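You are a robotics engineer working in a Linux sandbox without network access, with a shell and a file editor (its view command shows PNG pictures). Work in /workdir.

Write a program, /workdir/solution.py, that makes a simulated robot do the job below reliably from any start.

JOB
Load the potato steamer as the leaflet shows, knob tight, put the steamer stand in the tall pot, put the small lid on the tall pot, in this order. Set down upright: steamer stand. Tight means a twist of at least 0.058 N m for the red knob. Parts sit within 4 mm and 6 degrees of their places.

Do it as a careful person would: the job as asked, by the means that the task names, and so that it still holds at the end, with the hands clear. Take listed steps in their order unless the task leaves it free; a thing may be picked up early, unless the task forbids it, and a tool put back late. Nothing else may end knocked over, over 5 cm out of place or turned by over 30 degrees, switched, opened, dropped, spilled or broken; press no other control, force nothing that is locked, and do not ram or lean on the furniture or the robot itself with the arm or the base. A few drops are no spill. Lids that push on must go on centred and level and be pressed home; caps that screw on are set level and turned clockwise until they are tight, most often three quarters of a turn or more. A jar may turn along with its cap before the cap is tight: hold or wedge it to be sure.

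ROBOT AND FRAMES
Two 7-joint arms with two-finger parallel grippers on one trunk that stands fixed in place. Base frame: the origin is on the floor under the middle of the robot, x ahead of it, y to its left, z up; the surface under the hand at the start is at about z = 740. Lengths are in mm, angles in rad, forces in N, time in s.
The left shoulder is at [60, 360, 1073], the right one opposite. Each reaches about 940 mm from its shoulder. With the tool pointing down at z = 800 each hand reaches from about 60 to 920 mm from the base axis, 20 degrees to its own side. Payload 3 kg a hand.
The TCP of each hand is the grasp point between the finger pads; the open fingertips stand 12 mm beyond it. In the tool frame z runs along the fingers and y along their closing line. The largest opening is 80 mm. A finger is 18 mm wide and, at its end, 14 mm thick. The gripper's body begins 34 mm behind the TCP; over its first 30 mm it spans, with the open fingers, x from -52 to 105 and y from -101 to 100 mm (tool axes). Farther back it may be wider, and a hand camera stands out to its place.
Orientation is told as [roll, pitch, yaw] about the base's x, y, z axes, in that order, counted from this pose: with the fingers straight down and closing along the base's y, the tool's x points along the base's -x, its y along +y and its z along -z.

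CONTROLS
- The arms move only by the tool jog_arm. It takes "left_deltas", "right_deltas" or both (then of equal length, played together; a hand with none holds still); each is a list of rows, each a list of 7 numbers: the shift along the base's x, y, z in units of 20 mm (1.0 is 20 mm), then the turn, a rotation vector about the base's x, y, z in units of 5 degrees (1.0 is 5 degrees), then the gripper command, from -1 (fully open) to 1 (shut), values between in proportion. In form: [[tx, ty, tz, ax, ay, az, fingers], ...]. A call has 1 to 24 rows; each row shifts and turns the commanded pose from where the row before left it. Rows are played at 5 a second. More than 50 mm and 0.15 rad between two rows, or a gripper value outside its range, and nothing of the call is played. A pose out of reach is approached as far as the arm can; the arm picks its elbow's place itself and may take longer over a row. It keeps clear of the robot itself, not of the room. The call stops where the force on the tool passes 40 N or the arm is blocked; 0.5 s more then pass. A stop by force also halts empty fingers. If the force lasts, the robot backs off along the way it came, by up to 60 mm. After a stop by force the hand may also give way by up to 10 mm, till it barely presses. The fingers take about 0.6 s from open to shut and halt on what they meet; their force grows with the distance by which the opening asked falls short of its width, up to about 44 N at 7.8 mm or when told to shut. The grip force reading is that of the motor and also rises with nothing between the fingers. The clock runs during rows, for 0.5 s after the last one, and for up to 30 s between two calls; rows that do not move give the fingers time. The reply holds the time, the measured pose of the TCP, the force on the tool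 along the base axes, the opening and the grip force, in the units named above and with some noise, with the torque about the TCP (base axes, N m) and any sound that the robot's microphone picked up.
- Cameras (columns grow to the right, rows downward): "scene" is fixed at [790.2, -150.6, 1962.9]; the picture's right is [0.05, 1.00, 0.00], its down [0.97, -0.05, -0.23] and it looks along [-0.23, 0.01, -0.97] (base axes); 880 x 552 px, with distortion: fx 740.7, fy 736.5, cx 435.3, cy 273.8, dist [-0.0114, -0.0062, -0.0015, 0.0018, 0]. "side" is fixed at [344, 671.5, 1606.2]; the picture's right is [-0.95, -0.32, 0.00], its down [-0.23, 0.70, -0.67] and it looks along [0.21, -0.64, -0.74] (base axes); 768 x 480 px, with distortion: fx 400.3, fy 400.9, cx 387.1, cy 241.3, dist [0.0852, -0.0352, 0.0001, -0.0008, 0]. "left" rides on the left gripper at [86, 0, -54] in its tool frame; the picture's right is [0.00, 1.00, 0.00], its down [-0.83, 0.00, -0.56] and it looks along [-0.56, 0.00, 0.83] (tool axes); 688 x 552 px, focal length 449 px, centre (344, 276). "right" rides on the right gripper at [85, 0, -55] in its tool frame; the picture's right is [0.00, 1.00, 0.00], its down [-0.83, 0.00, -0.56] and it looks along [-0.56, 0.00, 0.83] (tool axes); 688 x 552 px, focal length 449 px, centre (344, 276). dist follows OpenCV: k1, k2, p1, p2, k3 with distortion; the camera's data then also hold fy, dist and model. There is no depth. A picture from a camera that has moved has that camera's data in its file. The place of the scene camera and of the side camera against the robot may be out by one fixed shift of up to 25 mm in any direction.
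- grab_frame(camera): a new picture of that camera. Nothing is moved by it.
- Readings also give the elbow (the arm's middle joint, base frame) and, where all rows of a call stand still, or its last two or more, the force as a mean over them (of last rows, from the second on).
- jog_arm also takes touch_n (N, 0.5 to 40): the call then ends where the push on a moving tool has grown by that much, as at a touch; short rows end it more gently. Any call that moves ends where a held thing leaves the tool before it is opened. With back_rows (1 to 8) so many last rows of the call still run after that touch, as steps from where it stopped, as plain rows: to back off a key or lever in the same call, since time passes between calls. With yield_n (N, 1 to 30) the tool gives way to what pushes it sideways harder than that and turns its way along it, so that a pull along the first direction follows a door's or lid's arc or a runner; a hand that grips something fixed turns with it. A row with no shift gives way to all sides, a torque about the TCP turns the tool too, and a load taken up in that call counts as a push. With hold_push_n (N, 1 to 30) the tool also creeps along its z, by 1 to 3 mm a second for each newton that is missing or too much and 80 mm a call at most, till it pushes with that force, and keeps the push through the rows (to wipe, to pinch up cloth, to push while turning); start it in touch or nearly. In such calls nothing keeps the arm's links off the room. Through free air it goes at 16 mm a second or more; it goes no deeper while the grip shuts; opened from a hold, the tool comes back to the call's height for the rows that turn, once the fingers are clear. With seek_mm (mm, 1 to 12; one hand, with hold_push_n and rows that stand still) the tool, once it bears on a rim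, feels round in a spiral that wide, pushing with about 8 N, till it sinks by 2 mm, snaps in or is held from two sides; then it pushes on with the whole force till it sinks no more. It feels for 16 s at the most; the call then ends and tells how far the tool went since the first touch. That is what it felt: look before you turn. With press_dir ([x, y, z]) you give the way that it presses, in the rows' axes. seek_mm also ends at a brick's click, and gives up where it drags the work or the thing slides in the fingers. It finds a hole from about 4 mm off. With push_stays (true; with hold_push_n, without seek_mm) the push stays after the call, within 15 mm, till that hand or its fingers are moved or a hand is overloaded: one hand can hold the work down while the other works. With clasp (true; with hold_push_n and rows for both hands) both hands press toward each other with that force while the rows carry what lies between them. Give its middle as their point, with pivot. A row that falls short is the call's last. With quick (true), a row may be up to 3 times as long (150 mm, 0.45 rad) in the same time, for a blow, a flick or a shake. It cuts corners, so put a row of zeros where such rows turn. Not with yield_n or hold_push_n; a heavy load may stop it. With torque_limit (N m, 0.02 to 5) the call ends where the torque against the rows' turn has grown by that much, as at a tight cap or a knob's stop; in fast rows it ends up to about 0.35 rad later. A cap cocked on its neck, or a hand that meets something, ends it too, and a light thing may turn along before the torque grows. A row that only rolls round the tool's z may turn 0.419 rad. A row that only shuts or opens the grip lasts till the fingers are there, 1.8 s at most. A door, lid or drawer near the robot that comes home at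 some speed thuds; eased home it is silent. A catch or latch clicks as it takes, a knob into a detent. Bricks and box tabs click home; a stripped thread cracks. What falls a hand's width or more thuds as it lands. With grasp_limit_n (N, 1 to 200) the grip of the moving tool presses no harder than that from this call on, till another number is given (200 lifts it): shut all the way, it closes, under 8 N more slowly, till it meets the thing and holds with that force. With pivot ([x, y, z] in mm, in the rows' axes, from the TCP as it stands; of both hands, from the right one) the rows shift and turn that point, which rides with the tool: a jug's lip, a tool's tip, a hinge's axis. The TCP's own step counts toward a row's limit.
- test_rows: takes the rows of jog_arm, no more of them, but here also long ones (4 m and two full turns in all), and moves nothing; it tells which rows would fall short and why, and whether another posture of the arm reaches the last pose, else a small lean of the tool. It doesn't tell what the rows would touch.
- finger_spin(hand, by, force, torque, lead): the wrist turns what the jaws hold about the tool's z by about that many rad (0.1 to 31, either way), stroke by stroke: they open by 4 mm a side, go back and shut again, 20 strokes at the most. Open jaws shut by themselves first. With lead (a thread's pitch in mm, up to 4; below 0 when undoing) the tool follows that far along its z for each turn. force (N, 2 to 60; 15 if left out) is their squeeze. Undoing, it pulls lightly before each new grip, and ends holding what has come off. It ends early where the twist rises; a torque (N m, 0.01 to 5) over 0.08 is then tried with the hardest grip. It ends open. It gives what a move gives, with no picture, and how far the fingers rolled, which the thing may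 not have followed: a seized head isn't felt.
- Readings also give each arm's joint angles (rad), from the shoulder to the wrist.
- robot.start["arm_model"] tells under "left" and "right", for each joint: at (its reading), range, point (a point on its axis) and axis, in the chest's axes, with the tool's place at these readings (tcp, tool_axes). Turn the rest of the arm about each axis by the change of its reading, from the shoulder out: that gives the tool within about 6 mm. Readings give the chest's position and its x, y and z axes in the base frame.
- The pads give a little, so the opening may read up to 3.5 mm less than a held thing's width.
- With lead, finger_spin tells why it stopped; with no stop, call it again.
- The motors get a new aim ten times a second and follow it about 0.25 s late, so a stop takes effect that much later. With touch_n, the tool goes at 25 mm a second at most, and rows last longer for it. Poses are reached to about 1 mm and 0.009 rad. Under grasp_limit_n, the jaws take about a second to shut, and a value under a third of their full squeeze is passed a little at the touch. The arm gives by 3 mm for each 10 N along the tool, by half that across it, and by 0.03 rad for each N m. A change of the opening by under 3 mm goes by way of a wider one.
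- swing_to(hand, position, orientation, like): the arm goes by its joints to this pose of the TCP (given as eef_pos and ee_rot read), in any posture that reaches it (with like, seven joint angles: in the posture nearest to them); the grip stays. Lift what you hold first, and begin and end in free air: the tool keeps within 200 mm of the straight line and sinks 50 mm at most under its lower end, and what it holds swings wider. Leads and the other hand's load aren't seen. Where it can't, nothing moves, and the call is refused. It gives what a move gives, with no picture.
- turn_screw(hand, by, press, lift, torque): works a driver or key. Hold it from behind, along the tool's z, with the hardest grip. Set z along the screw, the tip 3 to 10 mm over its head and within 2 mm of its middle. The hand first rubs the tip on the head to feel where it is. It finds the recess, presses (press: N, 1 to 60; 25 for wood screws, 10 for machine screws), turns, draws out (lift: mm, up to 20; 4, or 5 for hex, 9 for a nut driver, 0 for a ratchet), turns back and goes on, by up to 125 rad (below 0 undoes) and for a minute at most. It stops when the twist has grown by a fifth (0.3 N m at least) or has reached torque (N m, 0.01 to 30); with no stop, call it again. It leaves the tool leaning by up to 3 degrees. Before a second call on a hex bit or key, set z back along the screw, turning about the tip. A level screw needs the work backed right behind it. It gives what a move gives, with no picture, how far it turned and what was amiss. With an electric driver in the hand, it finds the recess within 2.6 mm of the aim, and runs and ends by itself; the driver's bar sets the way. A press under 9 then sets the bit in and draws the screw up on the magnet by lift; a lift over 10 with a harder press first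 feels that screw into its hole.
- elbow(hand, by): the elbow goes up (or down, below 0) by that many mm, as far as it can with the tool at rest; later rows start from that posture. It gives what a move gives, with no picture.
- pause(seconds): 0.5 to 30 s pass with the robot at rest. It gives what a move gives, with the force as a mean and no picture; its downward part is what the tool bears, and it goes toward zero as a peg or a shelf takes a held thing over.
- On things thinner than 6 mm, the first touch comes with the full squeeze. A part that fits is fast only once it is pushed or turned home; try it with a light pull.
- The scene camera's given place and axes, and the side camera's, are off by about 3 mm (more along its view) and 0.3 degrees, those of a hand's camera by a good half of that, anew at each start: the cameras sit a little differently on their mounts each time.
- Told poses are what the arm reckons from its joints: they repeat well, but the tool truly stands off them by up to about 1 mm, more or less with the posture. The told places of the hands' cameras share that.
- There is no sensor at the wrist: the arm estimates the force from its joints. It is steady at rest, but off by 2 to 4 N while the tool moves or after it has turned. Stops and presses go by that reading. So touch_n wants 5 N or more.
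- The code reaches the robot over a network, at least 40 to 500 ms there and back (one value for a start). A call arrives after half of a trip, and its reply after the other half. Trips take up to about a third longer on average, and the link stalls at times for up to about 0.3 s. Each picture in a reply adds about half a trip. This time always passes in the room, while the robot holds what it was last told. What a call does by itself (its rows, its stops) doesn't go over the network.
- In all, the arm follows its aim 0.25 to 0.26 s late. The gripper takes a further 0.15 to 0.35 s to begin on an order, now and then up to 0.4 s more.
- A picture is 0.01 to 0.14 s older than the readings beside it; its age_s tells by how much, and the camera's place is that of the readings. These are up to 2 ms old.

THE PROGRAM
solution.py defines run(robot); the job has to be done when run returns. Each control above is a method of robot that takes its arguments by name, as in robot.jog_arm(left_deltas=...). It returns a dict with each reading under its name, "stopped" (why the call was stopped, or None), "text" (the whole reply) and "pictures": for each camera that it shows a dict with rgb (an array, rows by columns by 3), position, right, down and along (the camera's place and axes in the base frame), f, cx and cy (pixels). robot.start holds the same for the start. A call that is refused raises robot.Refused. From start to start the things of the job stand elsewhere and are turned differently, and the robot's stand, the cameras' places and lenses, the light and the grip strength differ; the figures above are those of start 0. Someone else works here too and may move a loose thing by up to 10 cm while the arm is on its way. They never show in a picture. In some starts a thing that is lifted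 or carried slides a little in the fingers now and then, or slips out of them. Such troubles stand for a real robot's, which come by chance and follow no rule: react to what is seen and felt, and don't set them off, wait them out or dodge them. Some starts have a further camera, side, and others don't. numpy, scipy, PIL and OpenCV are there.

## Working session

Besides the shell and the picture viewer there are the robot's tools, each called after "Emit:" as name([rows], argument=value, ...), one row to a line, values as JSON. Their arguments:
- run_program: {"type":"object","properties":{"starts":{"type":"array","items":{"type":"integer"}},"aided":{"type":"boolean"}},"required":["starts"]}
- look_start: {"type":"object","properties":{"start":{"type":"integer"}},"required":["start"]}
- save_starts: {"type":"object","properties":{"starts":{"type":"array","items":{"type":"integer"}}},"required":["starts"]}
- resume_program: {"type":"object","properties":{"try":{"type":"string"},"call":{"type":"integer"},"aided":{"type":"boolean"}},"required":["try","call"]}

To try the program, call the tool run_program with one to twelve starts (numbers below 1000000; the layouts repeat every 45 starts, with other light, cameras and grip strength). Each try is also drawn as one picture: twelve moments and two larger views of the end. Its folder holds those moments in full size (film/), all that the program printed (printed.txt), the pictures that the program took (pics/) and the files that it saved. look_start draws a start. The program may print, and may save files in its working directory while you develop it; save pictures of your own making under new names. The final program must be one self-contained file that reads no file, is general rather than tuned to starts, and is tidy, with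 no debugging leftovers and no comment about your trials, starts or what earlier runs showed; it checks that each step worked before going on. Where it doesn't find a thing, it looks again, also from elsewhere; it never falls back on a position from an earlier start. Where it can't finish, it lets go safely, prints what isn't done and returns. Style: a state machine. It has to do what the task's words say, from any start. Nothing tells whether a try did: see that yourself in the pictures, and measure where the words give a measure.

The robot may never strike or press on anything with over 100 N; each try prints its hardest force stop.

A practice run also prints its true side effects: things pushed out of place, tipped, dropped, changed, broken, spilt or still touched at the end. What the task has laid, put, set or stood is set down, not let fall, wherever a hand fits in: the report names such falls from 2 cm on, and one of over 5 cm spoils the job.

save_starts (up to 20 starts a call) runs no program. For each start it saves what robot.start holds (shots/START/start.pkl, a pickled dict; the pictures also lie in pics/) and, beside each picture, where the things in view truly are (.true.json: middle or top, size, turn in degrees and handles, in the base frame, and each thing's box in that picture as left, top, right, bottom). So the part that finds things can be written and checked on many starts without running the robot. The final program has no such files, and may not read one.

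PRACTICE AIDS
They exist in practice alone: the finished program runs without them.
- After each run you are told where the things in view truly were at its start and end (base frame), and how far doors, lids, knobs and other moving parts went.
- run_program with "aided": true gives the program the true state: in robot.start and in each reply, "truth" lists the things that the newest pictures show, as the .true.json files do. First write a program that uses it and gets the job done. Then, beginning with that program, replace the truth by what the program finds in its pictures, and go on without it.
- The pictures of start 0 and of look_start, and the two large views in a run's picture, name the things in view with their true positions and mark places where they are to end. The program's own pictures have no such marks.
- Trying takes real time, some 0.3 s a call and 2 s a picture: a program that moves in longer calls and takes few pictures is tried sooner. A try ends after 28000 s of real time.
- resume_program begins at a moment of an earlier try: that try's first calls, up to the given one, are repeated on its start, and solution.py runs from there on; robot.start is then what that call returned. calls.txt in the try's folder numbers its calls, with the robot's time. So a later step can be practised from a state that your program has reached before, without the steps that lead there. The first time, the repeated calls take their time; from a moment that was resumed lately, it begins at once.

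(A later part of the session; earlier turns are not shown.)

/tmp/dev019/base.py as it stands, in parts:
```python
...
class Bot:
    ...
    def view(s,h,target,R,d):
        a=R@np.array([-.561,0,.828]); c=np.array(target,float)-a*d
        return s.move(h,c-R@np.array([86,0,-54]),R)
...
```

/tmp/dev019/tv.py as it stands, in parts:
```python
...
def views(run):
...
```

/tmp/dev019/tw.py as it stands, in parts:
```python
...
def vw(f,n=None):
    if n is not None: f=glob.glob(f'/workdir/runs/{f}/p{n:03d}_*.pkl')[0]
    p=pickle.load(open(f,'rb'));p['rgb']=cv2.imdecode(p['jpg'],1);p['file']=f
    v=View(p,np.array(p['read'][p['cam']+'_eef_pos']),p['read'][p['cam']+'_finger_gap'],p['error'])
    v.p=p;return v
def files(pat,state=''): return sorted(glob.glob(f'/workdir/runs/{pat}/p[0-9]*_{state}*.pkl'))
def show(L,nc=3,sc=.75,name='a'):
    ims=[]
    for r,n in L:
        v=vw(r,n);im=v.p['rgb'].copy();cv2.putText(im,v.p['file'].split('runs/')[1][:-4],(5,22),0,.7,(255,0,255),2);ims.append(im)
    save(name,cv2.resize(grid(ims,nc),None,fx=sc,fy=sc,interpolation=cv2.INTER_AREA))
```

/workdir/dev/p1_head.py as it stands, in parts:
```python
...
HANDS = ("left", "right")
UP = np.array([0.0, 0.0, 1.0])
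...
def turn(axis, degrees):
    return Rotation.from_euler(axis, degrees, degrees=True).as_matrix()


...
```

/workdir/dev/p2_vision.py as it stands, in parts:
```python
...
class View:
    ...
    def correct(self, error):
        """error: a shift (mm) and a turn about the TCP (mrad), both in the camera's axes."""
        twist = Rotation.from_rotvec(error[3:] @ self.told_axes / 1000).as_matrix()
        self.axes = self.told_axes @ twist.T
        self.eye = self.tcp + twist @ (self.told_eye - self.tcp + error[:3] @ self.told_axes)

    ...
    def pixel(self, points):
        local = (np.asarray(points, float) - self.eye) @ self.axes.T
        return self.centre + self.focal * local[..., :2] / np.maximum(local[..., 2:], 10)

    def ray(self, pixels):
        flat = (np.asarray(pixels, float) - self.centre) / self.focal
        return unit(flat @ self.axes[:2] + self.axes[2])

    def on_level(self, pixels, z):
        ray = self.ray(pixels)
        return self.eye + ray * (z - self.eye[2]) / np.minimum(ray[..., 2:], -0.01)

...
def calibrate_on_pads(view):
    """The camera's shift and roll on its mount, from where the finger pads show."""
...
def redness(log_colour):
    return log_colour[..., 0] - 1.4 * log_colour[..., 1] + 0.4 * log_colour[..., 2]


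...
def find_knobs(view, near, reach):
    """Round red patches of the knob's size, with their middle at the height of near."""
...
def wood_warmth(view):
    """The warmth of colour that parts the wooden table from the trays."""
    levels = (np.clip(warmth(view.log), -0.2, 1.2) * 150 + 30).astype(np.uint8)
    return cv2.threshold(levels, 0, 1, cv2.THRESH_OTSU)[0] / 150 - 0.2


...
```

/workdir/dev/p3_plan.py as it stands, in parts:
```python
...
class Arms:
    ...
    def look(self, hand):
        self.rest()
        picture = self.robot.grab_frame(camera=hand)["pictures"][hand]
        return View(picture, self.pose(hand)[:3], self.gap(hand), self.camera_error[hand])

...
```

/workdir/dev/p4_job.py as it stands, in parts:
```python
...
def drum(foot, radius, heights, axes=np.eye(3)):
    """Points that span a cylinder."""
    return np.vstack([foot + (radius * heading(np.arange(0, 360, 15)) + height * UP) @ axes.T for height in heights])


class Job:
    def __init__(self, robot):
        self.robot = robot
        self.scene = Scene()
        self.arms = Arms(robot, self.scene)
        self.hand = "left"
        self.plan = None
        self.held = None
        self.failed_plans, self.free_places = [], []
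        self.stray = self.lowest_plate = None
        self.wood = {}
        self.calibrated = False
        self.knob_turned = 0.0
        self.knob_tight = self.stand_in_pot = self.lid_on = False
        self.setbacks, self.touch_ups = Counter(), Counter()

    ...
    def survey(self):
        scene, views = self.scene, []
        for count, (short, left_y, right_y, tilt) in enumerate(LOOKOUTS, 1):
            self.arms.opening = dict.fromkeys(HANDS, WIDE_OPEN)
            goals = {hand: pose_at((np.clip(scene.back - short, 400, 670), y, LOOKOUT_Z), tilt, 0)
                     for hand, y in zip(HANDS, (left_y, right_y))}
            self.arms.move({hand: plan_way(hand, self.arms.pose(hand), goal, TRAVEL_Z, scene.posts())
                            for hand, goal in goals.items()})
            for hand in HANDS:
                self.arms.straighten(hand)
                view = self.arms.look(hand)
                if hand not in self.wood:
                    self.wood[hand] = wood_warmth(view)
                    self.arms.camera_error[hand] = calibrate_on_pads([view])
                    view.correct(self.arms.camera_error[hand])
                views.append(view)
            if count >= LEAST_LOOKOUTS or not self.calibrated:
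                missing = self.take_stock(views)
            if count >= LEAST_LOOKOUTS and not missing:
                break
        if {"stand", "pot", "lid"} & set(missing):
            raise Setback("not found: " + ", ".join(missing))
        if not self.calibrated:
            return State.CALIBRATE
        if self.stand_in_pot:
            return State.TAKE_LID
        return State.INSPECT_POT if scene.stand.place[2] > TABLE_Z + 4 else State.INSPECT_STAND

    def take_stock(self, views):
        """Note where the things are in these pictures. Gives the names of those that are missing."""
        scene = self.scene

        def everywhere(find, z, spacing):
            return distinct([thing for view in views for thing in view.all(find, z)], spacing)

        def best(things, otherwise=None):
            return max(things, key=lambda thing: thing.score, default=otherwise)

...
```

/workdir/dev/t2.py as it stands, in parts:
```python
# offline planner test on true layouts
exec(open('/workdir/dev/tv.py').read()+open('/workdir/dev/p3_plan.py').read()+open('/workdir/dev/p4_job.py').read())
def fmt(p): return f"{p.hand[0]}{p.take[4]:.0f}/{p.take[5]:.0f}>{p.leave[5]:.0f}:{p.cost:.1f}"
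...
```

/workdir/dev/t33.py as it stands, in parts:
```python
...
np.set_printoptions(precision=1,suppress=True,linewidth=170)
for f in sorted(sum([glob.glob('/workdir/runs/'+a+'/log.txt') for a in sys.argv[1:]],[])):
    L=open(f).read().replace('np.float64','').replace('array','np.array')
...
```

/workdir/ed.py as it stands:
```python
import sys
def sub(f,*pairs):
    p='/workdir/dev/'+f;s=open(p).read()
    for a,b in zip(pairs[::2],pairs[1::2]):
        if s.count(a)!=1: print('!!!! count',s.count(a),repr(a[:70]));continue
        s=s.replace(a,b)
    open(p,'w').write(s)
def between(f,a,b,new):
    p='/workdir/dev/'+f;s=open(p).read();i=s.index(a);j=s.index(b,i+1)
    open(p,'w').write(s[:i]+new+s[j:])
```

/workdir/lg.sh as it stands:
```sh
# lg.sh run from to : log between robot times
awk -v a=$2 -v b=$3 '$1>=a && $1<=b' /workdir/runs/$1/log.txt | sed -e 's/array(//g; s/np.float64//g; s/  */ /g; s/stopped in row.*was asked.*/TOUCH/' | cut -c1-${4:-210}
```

```bash
cd /workdir && python3 - <<'E'
from ed import *
sub('p4_job.py', '''                view = self.arms.look(hand)
                if hand not in self.wood:
                    self.wood[hand] = wood_warmth(view)
                    self.arms.camera_error[hand] = calibrate_on_pads([view])
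                    view.correct(self.arms.camera_error[hand])
                views.append(view)
''', '''                views.append(self.arms.look(hand))
                if not self.calibrated:
                    self.learn_camera(hand, views[-1])
''',
'''    def take_stock(self, views):
''', '''    def learn_camera(self, hand, view):
        """Note how the wood looks to a camera, and how that camera sits on its mount."""
        self.wood.setdefault(hand, wood_warmth(view))
        self.pad_fits[hand].append(calibrate_on_pads(view))
        self.arms.camera_error[hand] = np.median(self.pad_fits[hand], axis=0)
        view.correct(self.arms.camera_error[hand])

    def take_stock(self, views):
''',
'''        self.wood = {}
''', '''        self.wood, self.pad_fits = {}, {hand: [] for hand in HANDS}
''')
E
sed -n 304,322p dev/p4_job.py; ls runs | tail -12; sh lg.sh 034_start1818 575 700 200
```

```text
        """Whether the line of sight to a sighting passes through the plates on the stand."""
        stand, sight = self.scene.stand, thing.eye - thing.place
        heights = [stand.place[2] + tier_foot(tier + 1) + CUP_SEAT for tier in range(self.scene.tiers)]
        crossings = [thing.place + sight * (z - thing.place[2]) / sight[2] for z in heights]
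        return any(apart(point, stand.place) < PLATE_RADIUS for point in crossings)

    def calibrate(self):
        """Looks at the stand from opposite sides tell how each camera is turned on its mount."""
        looks = []
        for hand, yaw in (("right", 0), ("left", -135), ("left", 45)):
            self.use(hand)
            view = self.look_at(self.scene.stand.place, 340, yaw)
            self.confirm_stand(view)
            looks.append((HANDS.index(hand), view, view.pixel(self.scene.stand.place)))
        errors = np.array([self.arms.camera_error[hand] for hand in HANDS])

        def misfit(x):
            errors[:, 3:5] = x[2:].reshape(2, 2)
            misses = []
032_start947
033_start1454
034_start1626
034_start1680
034_start1726
034_start1772
034_start1818
034_start1864
034_start1910
034_start1956
034_start2002
034_start2049
 576.2 look 61 left
 576.2 truth [('stand', 545.0, 10.0, 819.0, -90.0, 0), ('plate', 546.0, 10.0, 865.0, -151.0, 0), ('potato', 564.0, 50.0, 819.0, -114.0, 0), ('potato', 567.0, -28.0, 861.0, 180.0, 0), ('potato', 566.0,
 576.2 find_plates [544.7 9.5 844.1] [([545.2, 9.6, 843.1]), 0.86, (60.9), (0.1), 'err', [ 0.2, -0.4]))]
 576.2 cups [([566.1, 47.2]), [ 1.1, -1.5]), 0.88), ([502.2, 9. ]), [-2. , -0.6]), 0.85), ([567.3, -27.3]), [-1.1, -1.2]), 0.88)]
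 576.2 == TAKE_KNOB (3, 0, False, False)
 580.8 move l 16 [ 370.2 560.8 1199.4 -0.4 0. 30.1] F [0.2, -0.3, 2.1] 0.02 gap 25.7 0.1 [ -5 -37 -21 132 -12 83 10] 
 586.1 move r 15 [687.9 18.4 954.7 -0.2 -0.1 -40.1] F [-1.3, -3.7, 0.3] -0.01 gap 45.9 0.1 [26 40 7 77 -6 63 74] 
 587.6 move r 3 [689.1 17.9 833.1 0. -0.1 -40. ] F [0.1, -3.6, 0.1] 0.02 gap 45.9 0.0 [26 50 6 79 -6 52 74] 
 588.9 look 62 right
 588.9 find_knobs [688.1 18.2 756.5] [([688.1, 18.8, 756.5]), 0.92, (0.0), (0.0), 'err', [-0.9, 0.8]))]
 590.6 move r 2 [689.4 18.2 783.9 0. -0.1 -40. ] F [0.8, -4.3, -0.3] 0.13 gap 45.9 0.1 [27 55 6 77 -6 48 74] 
 592.4 feel r 5 [689. 18.4 762.3 0. -0.1 -40. ] F [-2.0, 1.6, 1.1] 0.04 gap 45.9 0.1 [27 58 5 76 -6 47 74] 
 594.4 grip r 2 [688.7 17.4 762.2 0. 0.3 -40. ] F [-1.5, 2.0, 0.9] 0.09 gap 29.0 24.9 [27 58 6 76 -6 47 74] 
 594.4 plan Plan(cost=(2.116097167405418), hand='right', take=[689.1, 18. , 762. , 0. , 0. , -40. ]), leave=[545.2, 9.6, 914.1, 0. , 0. , -40. ]), opening=46.0)
 594.4 == SET_KNOB (3, 0, False, False)
 597.9 !! the thing slipped out of the fingers
 597.9 move r 42 [660.8 16.5 961.5 0.1 -0.1 9.4] F [2.0, 2.1, 1.5] 0.03 gap 0.0 19.7 [ 21 35 15 85 -10 61 28] stopped in row 14 (right hand): the held thing left the tool; the commanded pose is now th
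 597.9 SETBACK
 597.9 == RECOVER (3, 0, False, False)
 600.0 let_go r 5 [ 660.9 16.5 1019.4 0.1 -0.1 9.4] F [0.0, 3.0, 0.2] -0.11 gap 18.2 0.2 [21 32 15 81 -9 67 27] 
 603.6 move r 14 [ 389. -344.7 1299. 0. 0. -0.2] F [-0.5, 2.5, 0.7] -0.06 gap 18.2 0.1 [ 5 -38 -1 120 -1 98 4] 
 603.6 == SURVEY (3, 0, False, False)
 606.0 move l 6 [ 432.2 368.7 1130.3 0. 27.8 -0.1] F [0.7, -0.8, 2.4] -0.18 gap 79.5 0.2 [-11 -15 9 123 1 99 -3] 
 606.0 move r 8 [ 433.8 -99. 1131. -0.3 28.1 0. ] F [-0.3, 4.1, 0.5] 0.2 gap 79.9 0.1 [ 13 -3 16 111 13 97 27] 
 607.2 look 63 left
 608.9 look 64 right
 611.4 move l 7 [ 432.9 90.9 1129.6 0.2 28.3 -0. ] F [0.0, -0.6, -0.1] -0.06 gap 79.5 0.0 [ 3 -2 26 110 14 97 28] 
 611.4 move r 7 [ 432.7 -350. 1130.7 0.1 28. -0. ] F [1.3, 4.5, 0.8] 0.13 gap 79.9 0.1 [ 1 -14 0 123 1 99 1] 
 614.4 look 65 left
 616.1 look 66 right
 618.8 move l 4 [ 572.1 89.9 1130.5 0.2 18.1 -0.1] F [1.2, 0.2, 0.3] -0.03 gap 79.5 0.0 [27 15 -2 88 8 94 24] 
 618.8 move r 4 [ 570.6 -350.2 1129.7 0. 18.1 -0. ] F [0.0, 4.0, 0.3] 0.06 gap 79.9 0.1 [ 1 3 0 103 0 92 1] 
 620.0 look 67 left
 621.7 look 68 right
 625.2 move l 8 [ 574. 369.8 1128.9 0. 18.1 0.2] F [-0.4, -0.7, 2.5] -0.08 gap 79.5 0.0 [ 12 4 -13 103 1 92 -1] 
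 625.2 move r 7 [ 574.6 -110.4 1129.9 0. 18.1 0. ] F [0.3, 3.1, 0.6] 0.06 gap 79.9 0.1 [14 14 11 90 5 93 24] 
 626.5 look 69 left
 628.1 look 70 right
 628.1 find_plates [545.2 9.6 802. ] []
 628.1 find_plates [545.2 9.6 844. ] []
 628.1 find_plates [545.2 9.6 802. ] []
 628.1 find_plates [545.2 9.6 844. ] [([544.5, 8.8, 844.1]), 0.69, (59.0), (0.1), 'err', [-0.5, -1.2]))]
 628.1 find_plates [545.2 9.6 802. ] [([564.3, -1.5, 802. ]), 0.51, (58.8), (0.2), 'err', [ 18.3, -11.5]))]
 628.1 find_plates [545.2 9.6 844. ] [([544.8, 9.5, 844. ]), 0.78, (59.5), (0.1), 'err', [-0.2, -0.5]))]
 628.1 find_plates [545.2 9.6 802. ] []
 628.1 find_plates [545.2 9.6 844. ] []
 628.1 find_plates [545.2 9.6 802. ] [([549.8, -1.7, 802. ]), 0.56, (60.1), (0.2), 'err', [ 3.8, -11.7]))]
 628.1 find_plates [545.2 9.6 844. ] [([545.2, 9.3, 843.8]), 0.87, (60.2), (0.3), 'err', [ 0.2, -0.7]))]
 628.1 find_plates [545.2 9.6 802. ] []
 628.1 find_plates [545.2 9.6 844. ] []
 628.1 find_plates [545.2 9.6 802. ] []
 628.1 find_plates [545.2 9.6 844. ] []
 628.1 find_plates [545.2 9.6 802. ] [([550.2, 23.7, 802. ]), 0.55, (61.5), (0.2), 'err', [ 4.2, 13.7]))]
 628.1 find_plates [545.2 9.6 844. ] [([545.2, 8.8, 843.9]), 0.79, (59.5), (0.1), 'err', [ 0.2, -1.2]))]
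 628.1 stock [] 11.5 722.6813208153238 3 [([545., 9.]), 0.87), ([ 530., -469.]), 1.87), ([ 671., -191.]), 3.95), ([687., -30.]), 3.37)] {'left': [ 0.6, 0.7, -1.6, -1.7, -3.9, -0.9]), 'right': [ 0.4, -
 628.1 == INSPECT_STAND (3, 0, False, False)
 642.4 move l 8 [ 369.9 560.8 1198.9 -0.1 -0.1 30. ] F [-0.8, 1.3, 2.3] 0.17 gap 79.5 0.0 [ -3 -38 -22 132 -14 83 11] 
 646.0 move r 6 [590.9 9.7 961.2 -0.2 29.8 -0.1] F [0.4, 4.3, 0.2] 0.03 gap 79.9 0.0 [21 42 14 72 7 92 32] 
 647.2 look 71 right
 647.2 truth [('stand', 545.0, 10.0, 819.0, -90.0, 0), ('plate', 546.0, 10.0, 865.0, -151.0, 0), ('potato', 564.0, 50.0, 819.0, -114.0, 0), ('potato', 567.0, -28.0, 861.0, 180.0, 0), ('potato', 566.0,
 647.2 find_plates [545.2 9.3 844. ] [([545. , 9.3, 843.3]), 0.87, (58.2), (0.3), 'err', [ 0. , -0.7]))]
 647.2 cups [([567.7, 45.8]), [-0.5, -0.2]), 0.86), ([502.1, 10.6]), [-2.1, -2.7]), 0.82), ([565.4, -28.6]), [ 0.7, -0.4]), 0.88)]
 647.2 == CENTRE_POTATO (3, 0, False, False)
 649.4 move r 3 [502.6 7.1 954.6 0.2 15.1 0.1] F [1.0, 2.0, 1.4] -0.12 gap 49.8 0.1 [ 24 19 15 110 5 64 35] 
 650.5 move r 2 [501.3 8.4 903. 0.1 15.2 0.1] F [0.8, 2.5, 0.8] 0.02 gap 49.8 0.0 [ 24 24 14 111 4 58 35] 
 651.7 move r 2 [502.4 8.1 887.5 -0.3 14.9 0.1] F [1.2, 3.1, 1.3] 0.07 gap 49.8 0.0 [ 24 25 14 112 3 56 35] 
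 653.2 feel r 4 [502.2 8.3 871.9 0.1 15.3 -0.4] F [-0.9, -1.0, -0.8] 0.08 gap 49.8 0.0 [ 24 27 14 112 4 54 35] 
 655.8 grip r 2 [502.3 8.4 872.1 0.1 15.2 -0.4] F [-0.7, -0.7, -0.7] -0.03 gap 32.0 6.1 [ 24 27 14 112 4 54 35] 
 657.5 move r 5 [502.9 9.7 872.6 0.1 14.8 0.1] F [-0.8, 0.4, -0.5] -0.02 gap 32.0 6.4 [ 25 27 14 112 3 54 35] 
 661.1 let_go r 12 [503.1 10.3 954.7 0.1 14.7 0.1] F [0.7, 1.3, -0.8] -0.03 gap 50.2 0.1 [ 24 19 15 109 5 63 36] 
 661.1 == INSPECT_STAND (3, 0, False, False)
 663.4 move r 4 [591.3 9.4 960.8 0. 30. 0.3] F [-0.9, 1.3, -0.3] 0.07 gap 50.2 0.1 [21 42 13 72 7 92 31] 
 664.7 look 72 right
 664.7 truth [('stand', 545.0, 10.0, 819.0, -90.0, 0), ('plate', 546.0, 10.0, 865.0, -151.0, 0), ('potato', 564.0, 50.0, 819.0, -114.0, 0), ('potato', 568.0, -28.0, 861.0, 180.0, 0), ('potato', 566.0,
 664.7 find_plates [545. 9.3 844. ] [([545.2, 9.5, 843.3]), 0.87, (57.6), (0.1), 'err', [ 0.2, -0.5]))]
 664.7 cups [([568.3, 45.8]), [-1., -0.]), 0.87), ([502.2, 11.3]), [-0.3, -1.2]), 0.83), ([565.1, -28.6]), [ 1.1, -0.2]), 0.88)]
 664.7 == TAKE_KNOB (3, 0, False, False)
 669.5 move r 14 [ 389.5 -343.8 1299.4 -0.1 0.3 0.1] F [-0.2, -1.1, 0.2] 0.07 gap 50.2 0.1 [ 6 -37 -2 120 -1 98 4] 
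 674.6 move l 18 [686.5 -28.8 956.6 -0.2 -0.2 30.2] F [-1.6, 0.2, 2.2] 0.06 gap 46.5 0.0 [ 15 43 25 75 -18 65 71] 
 678.1 move l 3 [686.9 -30.4 835.1 -0.3 0. 30.1] F [0.4, 2.1, 3.8] 0.05 gap 46.5 0.0 [26 50 8 78 -7 52 66] 
 679.4 look 73 left
 679.4 find_knobs [686.5 -30. 756.5] [([685.8, -28.4, 756.5]), 0.82, (0.0), (0.0), 'err', [-2.2, -1.4]))]
 680.7 move l 1 [687.1 -28.1 831.6 -0.2 0. 30.1] F [0.2, 0.9, 3.8] 0.23 gap 46.5 0.1 [26 51 7 78 -7 52 65] 
 682.0 move l 2 [686.1 -27.4 784.2 0.4 -0.4 30.1] F [-0.8, 1.2, 2.8] 0.11 gap 46.5 0.0 [27 56 6 76 -8 49 66] 
 683.8 feel l 5 [687.8 -28.6 762.8 -0.2 0.1 29.6] F [-1.7, -0.8, -0.1] 0.03 gap 46.5 0.0 [27 58 7 74 -8 47 65] 
 685.8 grip l 2 [687.7 -28.5 762.5 -0.2 0.1 29.6] F [-1.6, -0.8, -0.1] 0.01 gap 26.7 25.0 [27 58 7 75 -8 47 65] 
 685.8 plan Plan(cost=(1.3212375408205348), hand='left', take=[686.9, -27.7, 762. , 0. , 0. , 30. ]), leave=[545.2, 9.5, 914. , 0. , 0. , 30. ]), opening=46.0)
 685.8 == SET_KNOB (3, 0, False, False)
 689.1 move l 9 [545. 8.9 983.5 0.4 0. 53.4] F [-1.0, -0.7, -0.3] 0.03 gap 26.7 25.3 [ 30 14 6 113 -2 53 91] 
 690.3 look 74 left
 690.3 find_knobs [545. 9. 977.4] [([542.6, 6.4, 977.4]), 0.81, (0.0), (0.0), 'err', [-3.4, -2.6]))]
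 690.3 find_knobs [545. 9. 971.4] [([547.4, 12.8, 971.4]), 0.81, (0.0), (0.0), 'err', [1.4, 3.8]))]
 690.3 find_knobs [545. 9. 983.4] [([537.8, -0. , 983.4]), 0.81, (0.0), (0.0), 'err', [-8.2, -9. ]))]
 690.3 knob z 975.9 tcp [545. 9. 983.4]
 690.3 find_plates [545.2 9.5 844. ] [([544.9, 9.7, 842.9]), 0.73, (58.6), (0.3), 'err', [-0.1, -0.3]))]
 692.0 move l 2 [544.5 10.1 932.4 -0.1 0.1 53.4] F [0.5, -0.6, 1.6] 0.03 gap 26.7 25.3 [ 30 18 6 116 -2 46 91] 
 693.7 move l 1 [546.1 10.9 926. 0.4 0. 52.9] F [0.2, 0.1, 0.0] 0.15 gap 26.7 25.2 [ 30 19 6 116 -3 46 90] 
 695.3 feel l 10 [545.5 10.2 920.8 0.4 0. 52.9] F [0.7, -0.2, 1.8] -0.08 gap 26.7 25.5 [ 30 20 6 116 -3 45 91] TOUCH
 696.6 move l 3 [545.3 10.4 926.9 0.4 0. 52.9] F [0.6, -0.1, -0.5] -0.18 gap 26.7 25.1 [ 30 19 6 116 -3 46 90] 
 697.6 move l 1 [543.8 9. 931.4 -0.5 -0.3 53.3] F [-0.3, 0.2, -0.3] -0.15 gap 26.7 24.6 [ 30 18 6 116 -3 45 91] 
 698.5 move l 1 [544.8 8.1 926.9 0.2 0.2 53.3] F [-0.4, -0.4, 0.4] -0.01 gap 26.7 24.9 [ 30 19 6 116 -2 45 91] 
```

```bash
cd /workdir && cat dev/tw.py; python3 - <<'E'
exec(open('dev/tw.py').read())
r='034_start1818'
for n in (62,67,70,73,74):
    v=vw(r,n); print(n,[t for t in v.p['truth'] if 'knob' in t['name']])
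show([(r,62),(r,73),(r,74),(r,70)],2,1.0)
E
```

```text
import sys,time;sys.path.insert(0,'/workdir')
from lib import *
exec(''.join(open(f'/workdir/dev/{f}.py').read() for f in('p1_head','p2_vision','p3_plan','p4_job')))
np.set_printoptions(precision=2,suppress=True,linewidth=170)
def vw(f,n=None):
    if n is not None: f=glob.glob(f'/workdir/runs/{f}/p{n:03d}_*.pkl')[0]
    p=pickle.load(open(f,'rb'));p['rgb']=cv2.imdecode(p['jpg'],1);p['file']=f
    v=View(p,np.array(p['read'][p['cam']+'_eef_pos']),p['read'][p['cam']+'_finger_gap'],p['error'])
    v.p=p;return v
def files(pat,state=''): return sorted(glob.glob(f'/workdir/runs/{pat}/p[0-9]*_{state}*.pkl'))
def show(L,nc=3,sc=.75,name='a'):
    ims=[]
    for r,n in L:
        v=vw(r,n);im=v.p['rgb'].copy();cv2.putText(im,v.p['file'].split('runs/')[1][:-4],(5,22),0,.7,(255,0,255),2);ims.append(im)
    save(name,cv2.resize(grid(ims,nc),None,fx=sc,fy=sc,interpolation=cv2.INTER_AREA))
62 [{'name': 'red knob', 'centre': [689.0, 18.0, 753.0], 'size': [30.0, 30.0, 27.0], 'yaw': -30.0, 'tilt': 0, 'foot_top_z': [740.0, 767.0]}]
67 [{'name': 'red knob', 'centre': [688.0, -27.0, 755.0], 'size': [30.0, 30.0, 27.0], 'yaw': 26.0, 'tilt': 90, 'foot_top_z': [737.0, 772.0]}]
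70 [{'name': 'red knob', 'centre': [688.0, -27.0, 755.0], 'size': [30.0, 30.0, 27.0], 'yaw': 26.0, 'tilt': 90, 'foot_top_z': [737.0, 772.0]}]
73 [{'name': 'red knob', 'centre': [688.0, -27.0, 755.0], 'size': [30.0, 30.0, 27.0], 'yaw': 26.0, 'tilt': 90, 'foot_top_z': [737.0, 772.0]}]
74 [{'name': 'red knob', 'centre': [546.0, 9.0, 976.0], 'size': [30.0, 30.0, 27.0], 'yaw': 53.0, 'tilt': 89, 'foot_top_z': [959.0, 994.0]}]
```

View /workdir/v/a.png

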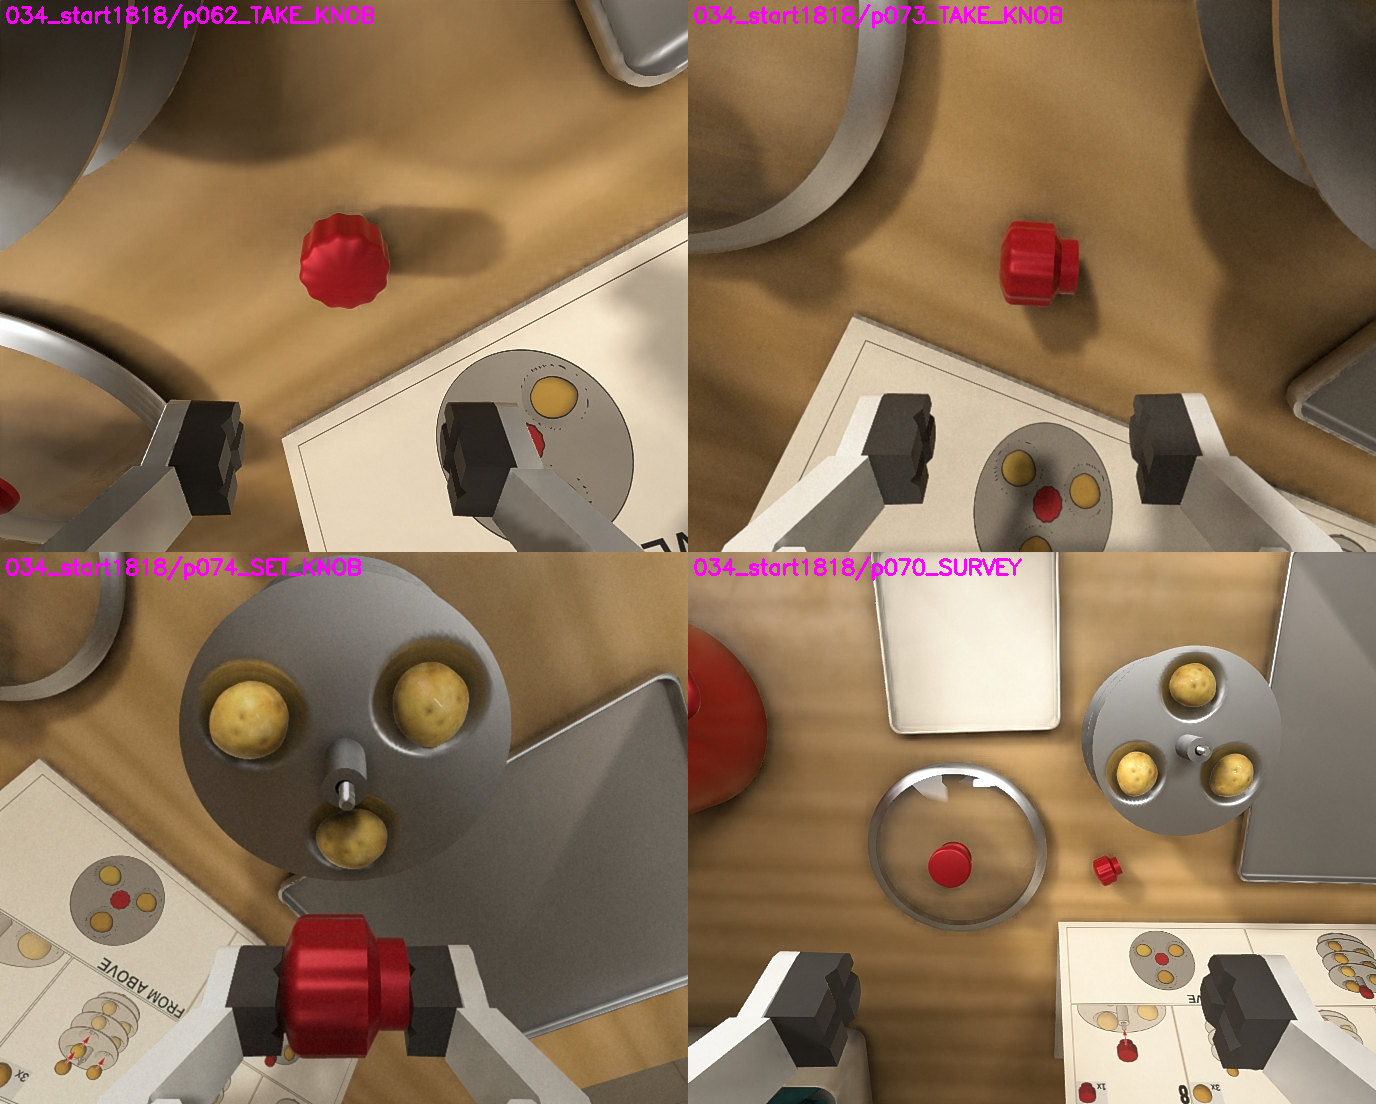

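```bash
cd /workdir && for f in runs/*/log.txt; do n=$(grep -c "left the tool" $f); if [ $n -gt 0 ]; then awk -v f=$f '/== /{s=$3} /left the tool/ && /gap 0\./ {printf "%s %s %s | ", f, $1, s; print $3,$4,$5,$6,$7,$8,$9}' $f; fi; done | sed 's/runs\///; s/\/log.txt//' | head -60; ls runs | wc -l; cat dev/x4.py; cat resume.py
```

```text
026_start279 274.8 THREAD_PLATE | l 12 [ 523.3 222.6 1022.8 -0.3
032_start1137 169.4 THREAD_PLATE | l 10 [ 583.6 123.6 1021.5 0.
034_start1626 76.8 THREAD_PLATE | l 15 [ 498.9 195.8 1014.2 -0.1
034_start1772 83.2 THREAD_PLATE | l 16 [ 508.2 194.6 1005.6 0.3
034_start1818 597.9 SET_KNOB | r 42 [660.8 16.5 961.5 0.1 -0.1
034_start1864 918.4 SET_LID | r 22 [ 769.6 -190.9 942.2 -0.1
98
# emulated slips
_pl4 = Arms.play
SL = {}
def pl4(self, rows, **o):
    j = G["job"]
    if not SL:
        rng = np.random.default_rng(int(self.readings["left_eef_pos"][0] * 10))
        SL.update(THREAD_PLATE=[rng.integers(3), rng.integers(3, 9)], SEAT_POTATO=[rng.integers(9), rng.integers(3, 9)],
                  LOWER_STAND=[0, rng.integers(2, 8)], SET_LID=[0, rng.integers(3, 11)])
    s = SL.get(G["state"])
    if s and G.get("seen") != len(STATES) and j.hand in rows:
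        G["seen"] = len(STATES); s[0] -= 1
        if s[0] == -1:
            r = [list(x) for x in rows[j.hand]][:s[1] + 7]
            r += [self.row(j.hand) for _ in range(s[1] + 7 - len(r))]
            for x in r[s[1]:s[1] + 3]: x[6] = 1 - (self.gap(j.hand) + 10) / 40
            rows = {j.hand: r}; print("EMULATED slip", G["state"], s[1])
    return _pl4(self, rows, **o)
Arms.play = pl4
# resume.py run[,run...] STATE k [extra files] : build solution.py that resumes at the k-th entry of STATE
import sys,pickle,base64,os
A=[]
for r in sys.argv[1].split(','):
    S=[b for b in pickle.load(open(f'/workdir/runs/{r}/states.pkl','rb')) if pickle.loads(b)['state']==sys.argv[2]][int(sys.argv[3])]
    s=pickle.loads(S);print(r,'call',s['calls'],'t',s['t']);A.append(base64.b64encode(S))
open('/workdir/dev/p9_resume.py','w').write(f"""import base64
_run0=run
def run(robot):
    global RESUME
    RESUME=min((pickle.loads(base64.b64decode(a)) for a in {A!r}),key=lambda s:abs(s['t']-robot.start['t']))
    _run0(robot)
""")
os.system('sh /workdir/mk.sh dev/p9_debug.py dev/p9_resume.py '+' '.join(sys.argv[4:]))
```

```bash
cd /workdir && python3 - <<'E'
exec(open('dev/tw.py').read())
v=vw('034_start1818',74)
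red=(redness(v.log)>0.6).astype(np.uint8)
red[:340]=0; red[:,:250]=0
c=np.array([546,9,976.]);d=np.linalg.norm(c-v.eye);print(d,v.pixel(c), (c-v.eye)@v.axes.T)
z=((c-v.eye)@v.axes.T)[2]
for x in range(274,414,4):
    r=np.nonzero(red[:,x])[0]
    if len(r):
        a,b=v.ray([[x,r[0]-.5],[x,r[-1]+.5]]); print(x, round((x-v.centre[0])*z/v.focal,1), round(np.sin(np.arccos(a@b)/2)*d,1), end=' | ')
E
```

```text
106.86324201107507 [337.7  436.06] [ -1.3   35.95 100.63]
274 -15.6 0.5 | 282 -13.8 5.4 | 286 -12.9 7.3 | 290 -12.0 10.4 | 294 -11.1 13.1 | 298 -10.2 14.0 | 302 -9.3 14.7 | 306 -8.4 14.8 | 310 -7.5 14.8 | 314 -6.6 14.8 | 318 -5.7 14.8 | 322 -4.8 14.8 | 326 -3.9 14.7 | 330 -3.0 14.8 | 334 -2.1 14.7 | 338 -1.2 14.7 | 342 -0.3 14.7 | 346 0.6 14.7 | 350 1.5 14.7 | 354 2.4 14.7 | 358 3.2 14.7 | 362 4.1 14.8 | 366 5.0 13.6 | 370 5.9 12.0 | 374 6.8 10.5 | 378 7.7 9.7 | 382 8.6 9.7 | 386 9.5 9.6 | 390 10.4 9.6 | 394 11.3 9.6 | 398 12.2 9.6 | 402 13.1 9.5 | 406 14.0 8.4 | 410 14.9 6.1 | 
```

```bash
cd /workdir && cat > dev/t40.py <<'E'
exec(open('dev/tw.py').read())
KNOB_PARTS = [[(-13.3, 9.6), (-5, 9.6)], [(-5, 14.6), (9, 14.6), (13.3, 8)]]
def lies(view, knob):
    red = (redness(view.log) > 0.6) & (view.free > 0)
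    def cover(middle, axes, grow=1):
        mask = np.zeros(red.shape, np.uint8)
        for part in KNOB_PARTS:
            points = np.vstack([drum(middle, grow*radius, [grow*height], axes) for height, radius in part])
            cv2.fillConvexPoly(mask, cv2.convexHull(np.rint(view.pixel(points)).astype(np.int32)), 1)
        return mask > 0
    red &= cover(knob.place, np.eye(3), 1.6)
    def overlap(axes):
        shift = np.argwhere(red).mean(axis=0) - np.argwhere(cover(knob.place, axes)).mean(axis=0)
        m = cover(view.on_level(view.pixel(knob.place) + shift[::-1], knob.place[2]), axes)
        return (m & red).sum() / (m | red).sum()
    side = [overlap(turn("yz", (90, y))) for y in range(0, 360, 10)]
    return overlap(np.eye(3)), overlap(turn("y", 180)), max(side), 10*np.argmax(side)
for f in files(sys.argv[1],'TAKE_KNOB')+files(sys.argv[1],'FREE_KNOB'):
    v=vw(f); T=[t for t in v.p['truth'] if 'knob' in t['name']]
    if not T: continue
    K=find_knobs(v,np.array(T[0]['centre'])+UP,20)
    if not K: print(f,'none'); continue
    t=time.time(); r=lies(v,K[0]); print(f.split('runs/')[1][:-14],T[0]['tilt'],np.array(r),round(time.time()-t,1),end=' | ')
E
python3 dev/t40.py '0[23]*'
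```

```text
026_start136/p051 0 [ 0.94  0.94  0.93 10.  ] 0.2 | 026_start185/p054 0 [ 0.95  0.95  0.93 40.  ] 0.2 | 026_start231/p054 0 [ 0.96  0.94  0.94 20.  ] 0.1 | 026_start279/p064 0 [  0.96   0.96   0.94 330.  ] 0.1 | 026_start325/p058 0 [ 0.96  0.96  0.93 30.  ] 0.1 | 026_start381/p063 0 [0.94 0.94 0.92 0.  ] 0.1 | 026_start381/p064 0 [0.95 0.94 0.93 0.  ] 0.1 | 026_start427/p058 0 [  0.95   0.94   0.93 280.  ] 0.2 | 026_start473/p050 0 [0.97 0.95 0.94 0.  ] 0.1 | 026_start519/p053 0 [  0.93   0.93   0.91 150.  ] 0.1 | 026_start565/p057 0 [ 0.92  0.92  0.91 50.  ] 0.2 | 026_start611/p053 0 [  0.94   0.94   0.93 260.  ] 0.1 | 026_start658/p051 0 [  0.93   0.93   0.92 280.  ] 0.1 | 028_start1043/p084 0 [ 0.94  0.93  0.93 50.  ] 0.1 | 028_start1091/p085 0 [ 0.96  0.94  0.94 10.  ] 0.1 | 028_start1183/p070 0 [ 0.96  0.96  0.94 20.  ] 0.1 | 028_start1244/p076 0 [ 0.96  0.93  0.94 30.  ] 0.1 | 028_start900/p073 0 [  0.96   0.95   0.94 350.  ] 0.1 | 028_start947/p094 0 [0.96 0.95 0.94 0.  ] 0.1 | 028_start994/p077 0 [  0.94   0.94   0.93 210.  ] 0.1 | 032_start1137/p085 0 [0.96 0.95 0.93 0.  ] 0.1 | 032_start1137/p086 0 [ 0.94  0.94  0.94 50.  ] 0.1 | 032_start1402/p112 0 [  0.94   0.93   0.93 290.  ] 0.1 | 032_start1454/p070 0 [  0.95   0.95   0.94 140.  ] 0.1 | 032_start1545/p076 0 [  0.95   0.94   0.94 220.  ] 0.1 | 032_start947/p077 0 [ 0.96  0.94  0.94 10.  ] 0.1 | 034_start1626/p066 0 [ 0.97  0.95  0.95 10.  ] 0.1 | 034_start1726/p050 0 [  0.95   0.94   0.94 270.  ] 0.1 | 034_start1772/p062 0 [ 0.95  0.94  0.93 30.  ] 0.1 | 034_start1818/p062 0 [  0.97   0.95   0.94 310.  ] 0.1 | 034_start1818/p073 90 [  0.82   0.84   0.94 300.  ] 0.1 | 034_start1818/p084 90 [  0.83   0.85   0.95 300.  ] 0.1 | 034_start1818/p095 90 [  0.89   0.91   0.97 300.  ] 0.1 | 034_start1864/p054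 0 [ 0.95  0.94  0.94 40.  ] 0.1 | 034_start1910/p053 0 [  0.95   0.94   0.94 250.  ] 0.1 | 034_start1956/p064 0 [ 0.94  0.95  0.93 20.  ] 0.2 | 034_start1956/p065 0 [  0.95   0.95   0.93 350.  ] 0.1 | 034_start2002/p072 0 [  0.94   0.94   0.93 270.  ] 0.1 | 034_start2049/p057 0 [  0.93   0.93   0.93 150.  ] 0.1 | 026_start185/p014 0 [ 0.95  0.95  0.92 60.  ] 0.1 | 026_start185/p015 0 [ 0.94  0.95  0.92 80.  ] 0.1 | 026_start325/p014 0 [  0.97   0.94   0.92 320.  ] 0.1 | 026_start519/p014 0 [  0.95   0.96   0.92 350.  ] 0.1 | 026_start565/p014 0 [ 0.96  0.96  0.92 10.  ] 0.1 | 026_start611/p014 0 [ 0.96  0.95  0.93 50.  ] 0.1 | 028_start947/p014 0 [ 0.95  0.96  0.91 10.  ] 0.1 | 032_start1137/p021 0 [  0.95   0.96   0.92 300.  ] 0.1 | 032_start1545/p014 0 [  0.96   0.96   0.93 340.  ] 0.1 | 032_start947/p014 0 [0.94 0.96 0.91 0.  ] 0.1 | 034_start1910/p014 0 [ 0.97  0.95  0.94 30.  ] 0.1 | 034_start2049/p014 0 [  0.94   0.95   0.92 350.  ] 0.1 | 
```

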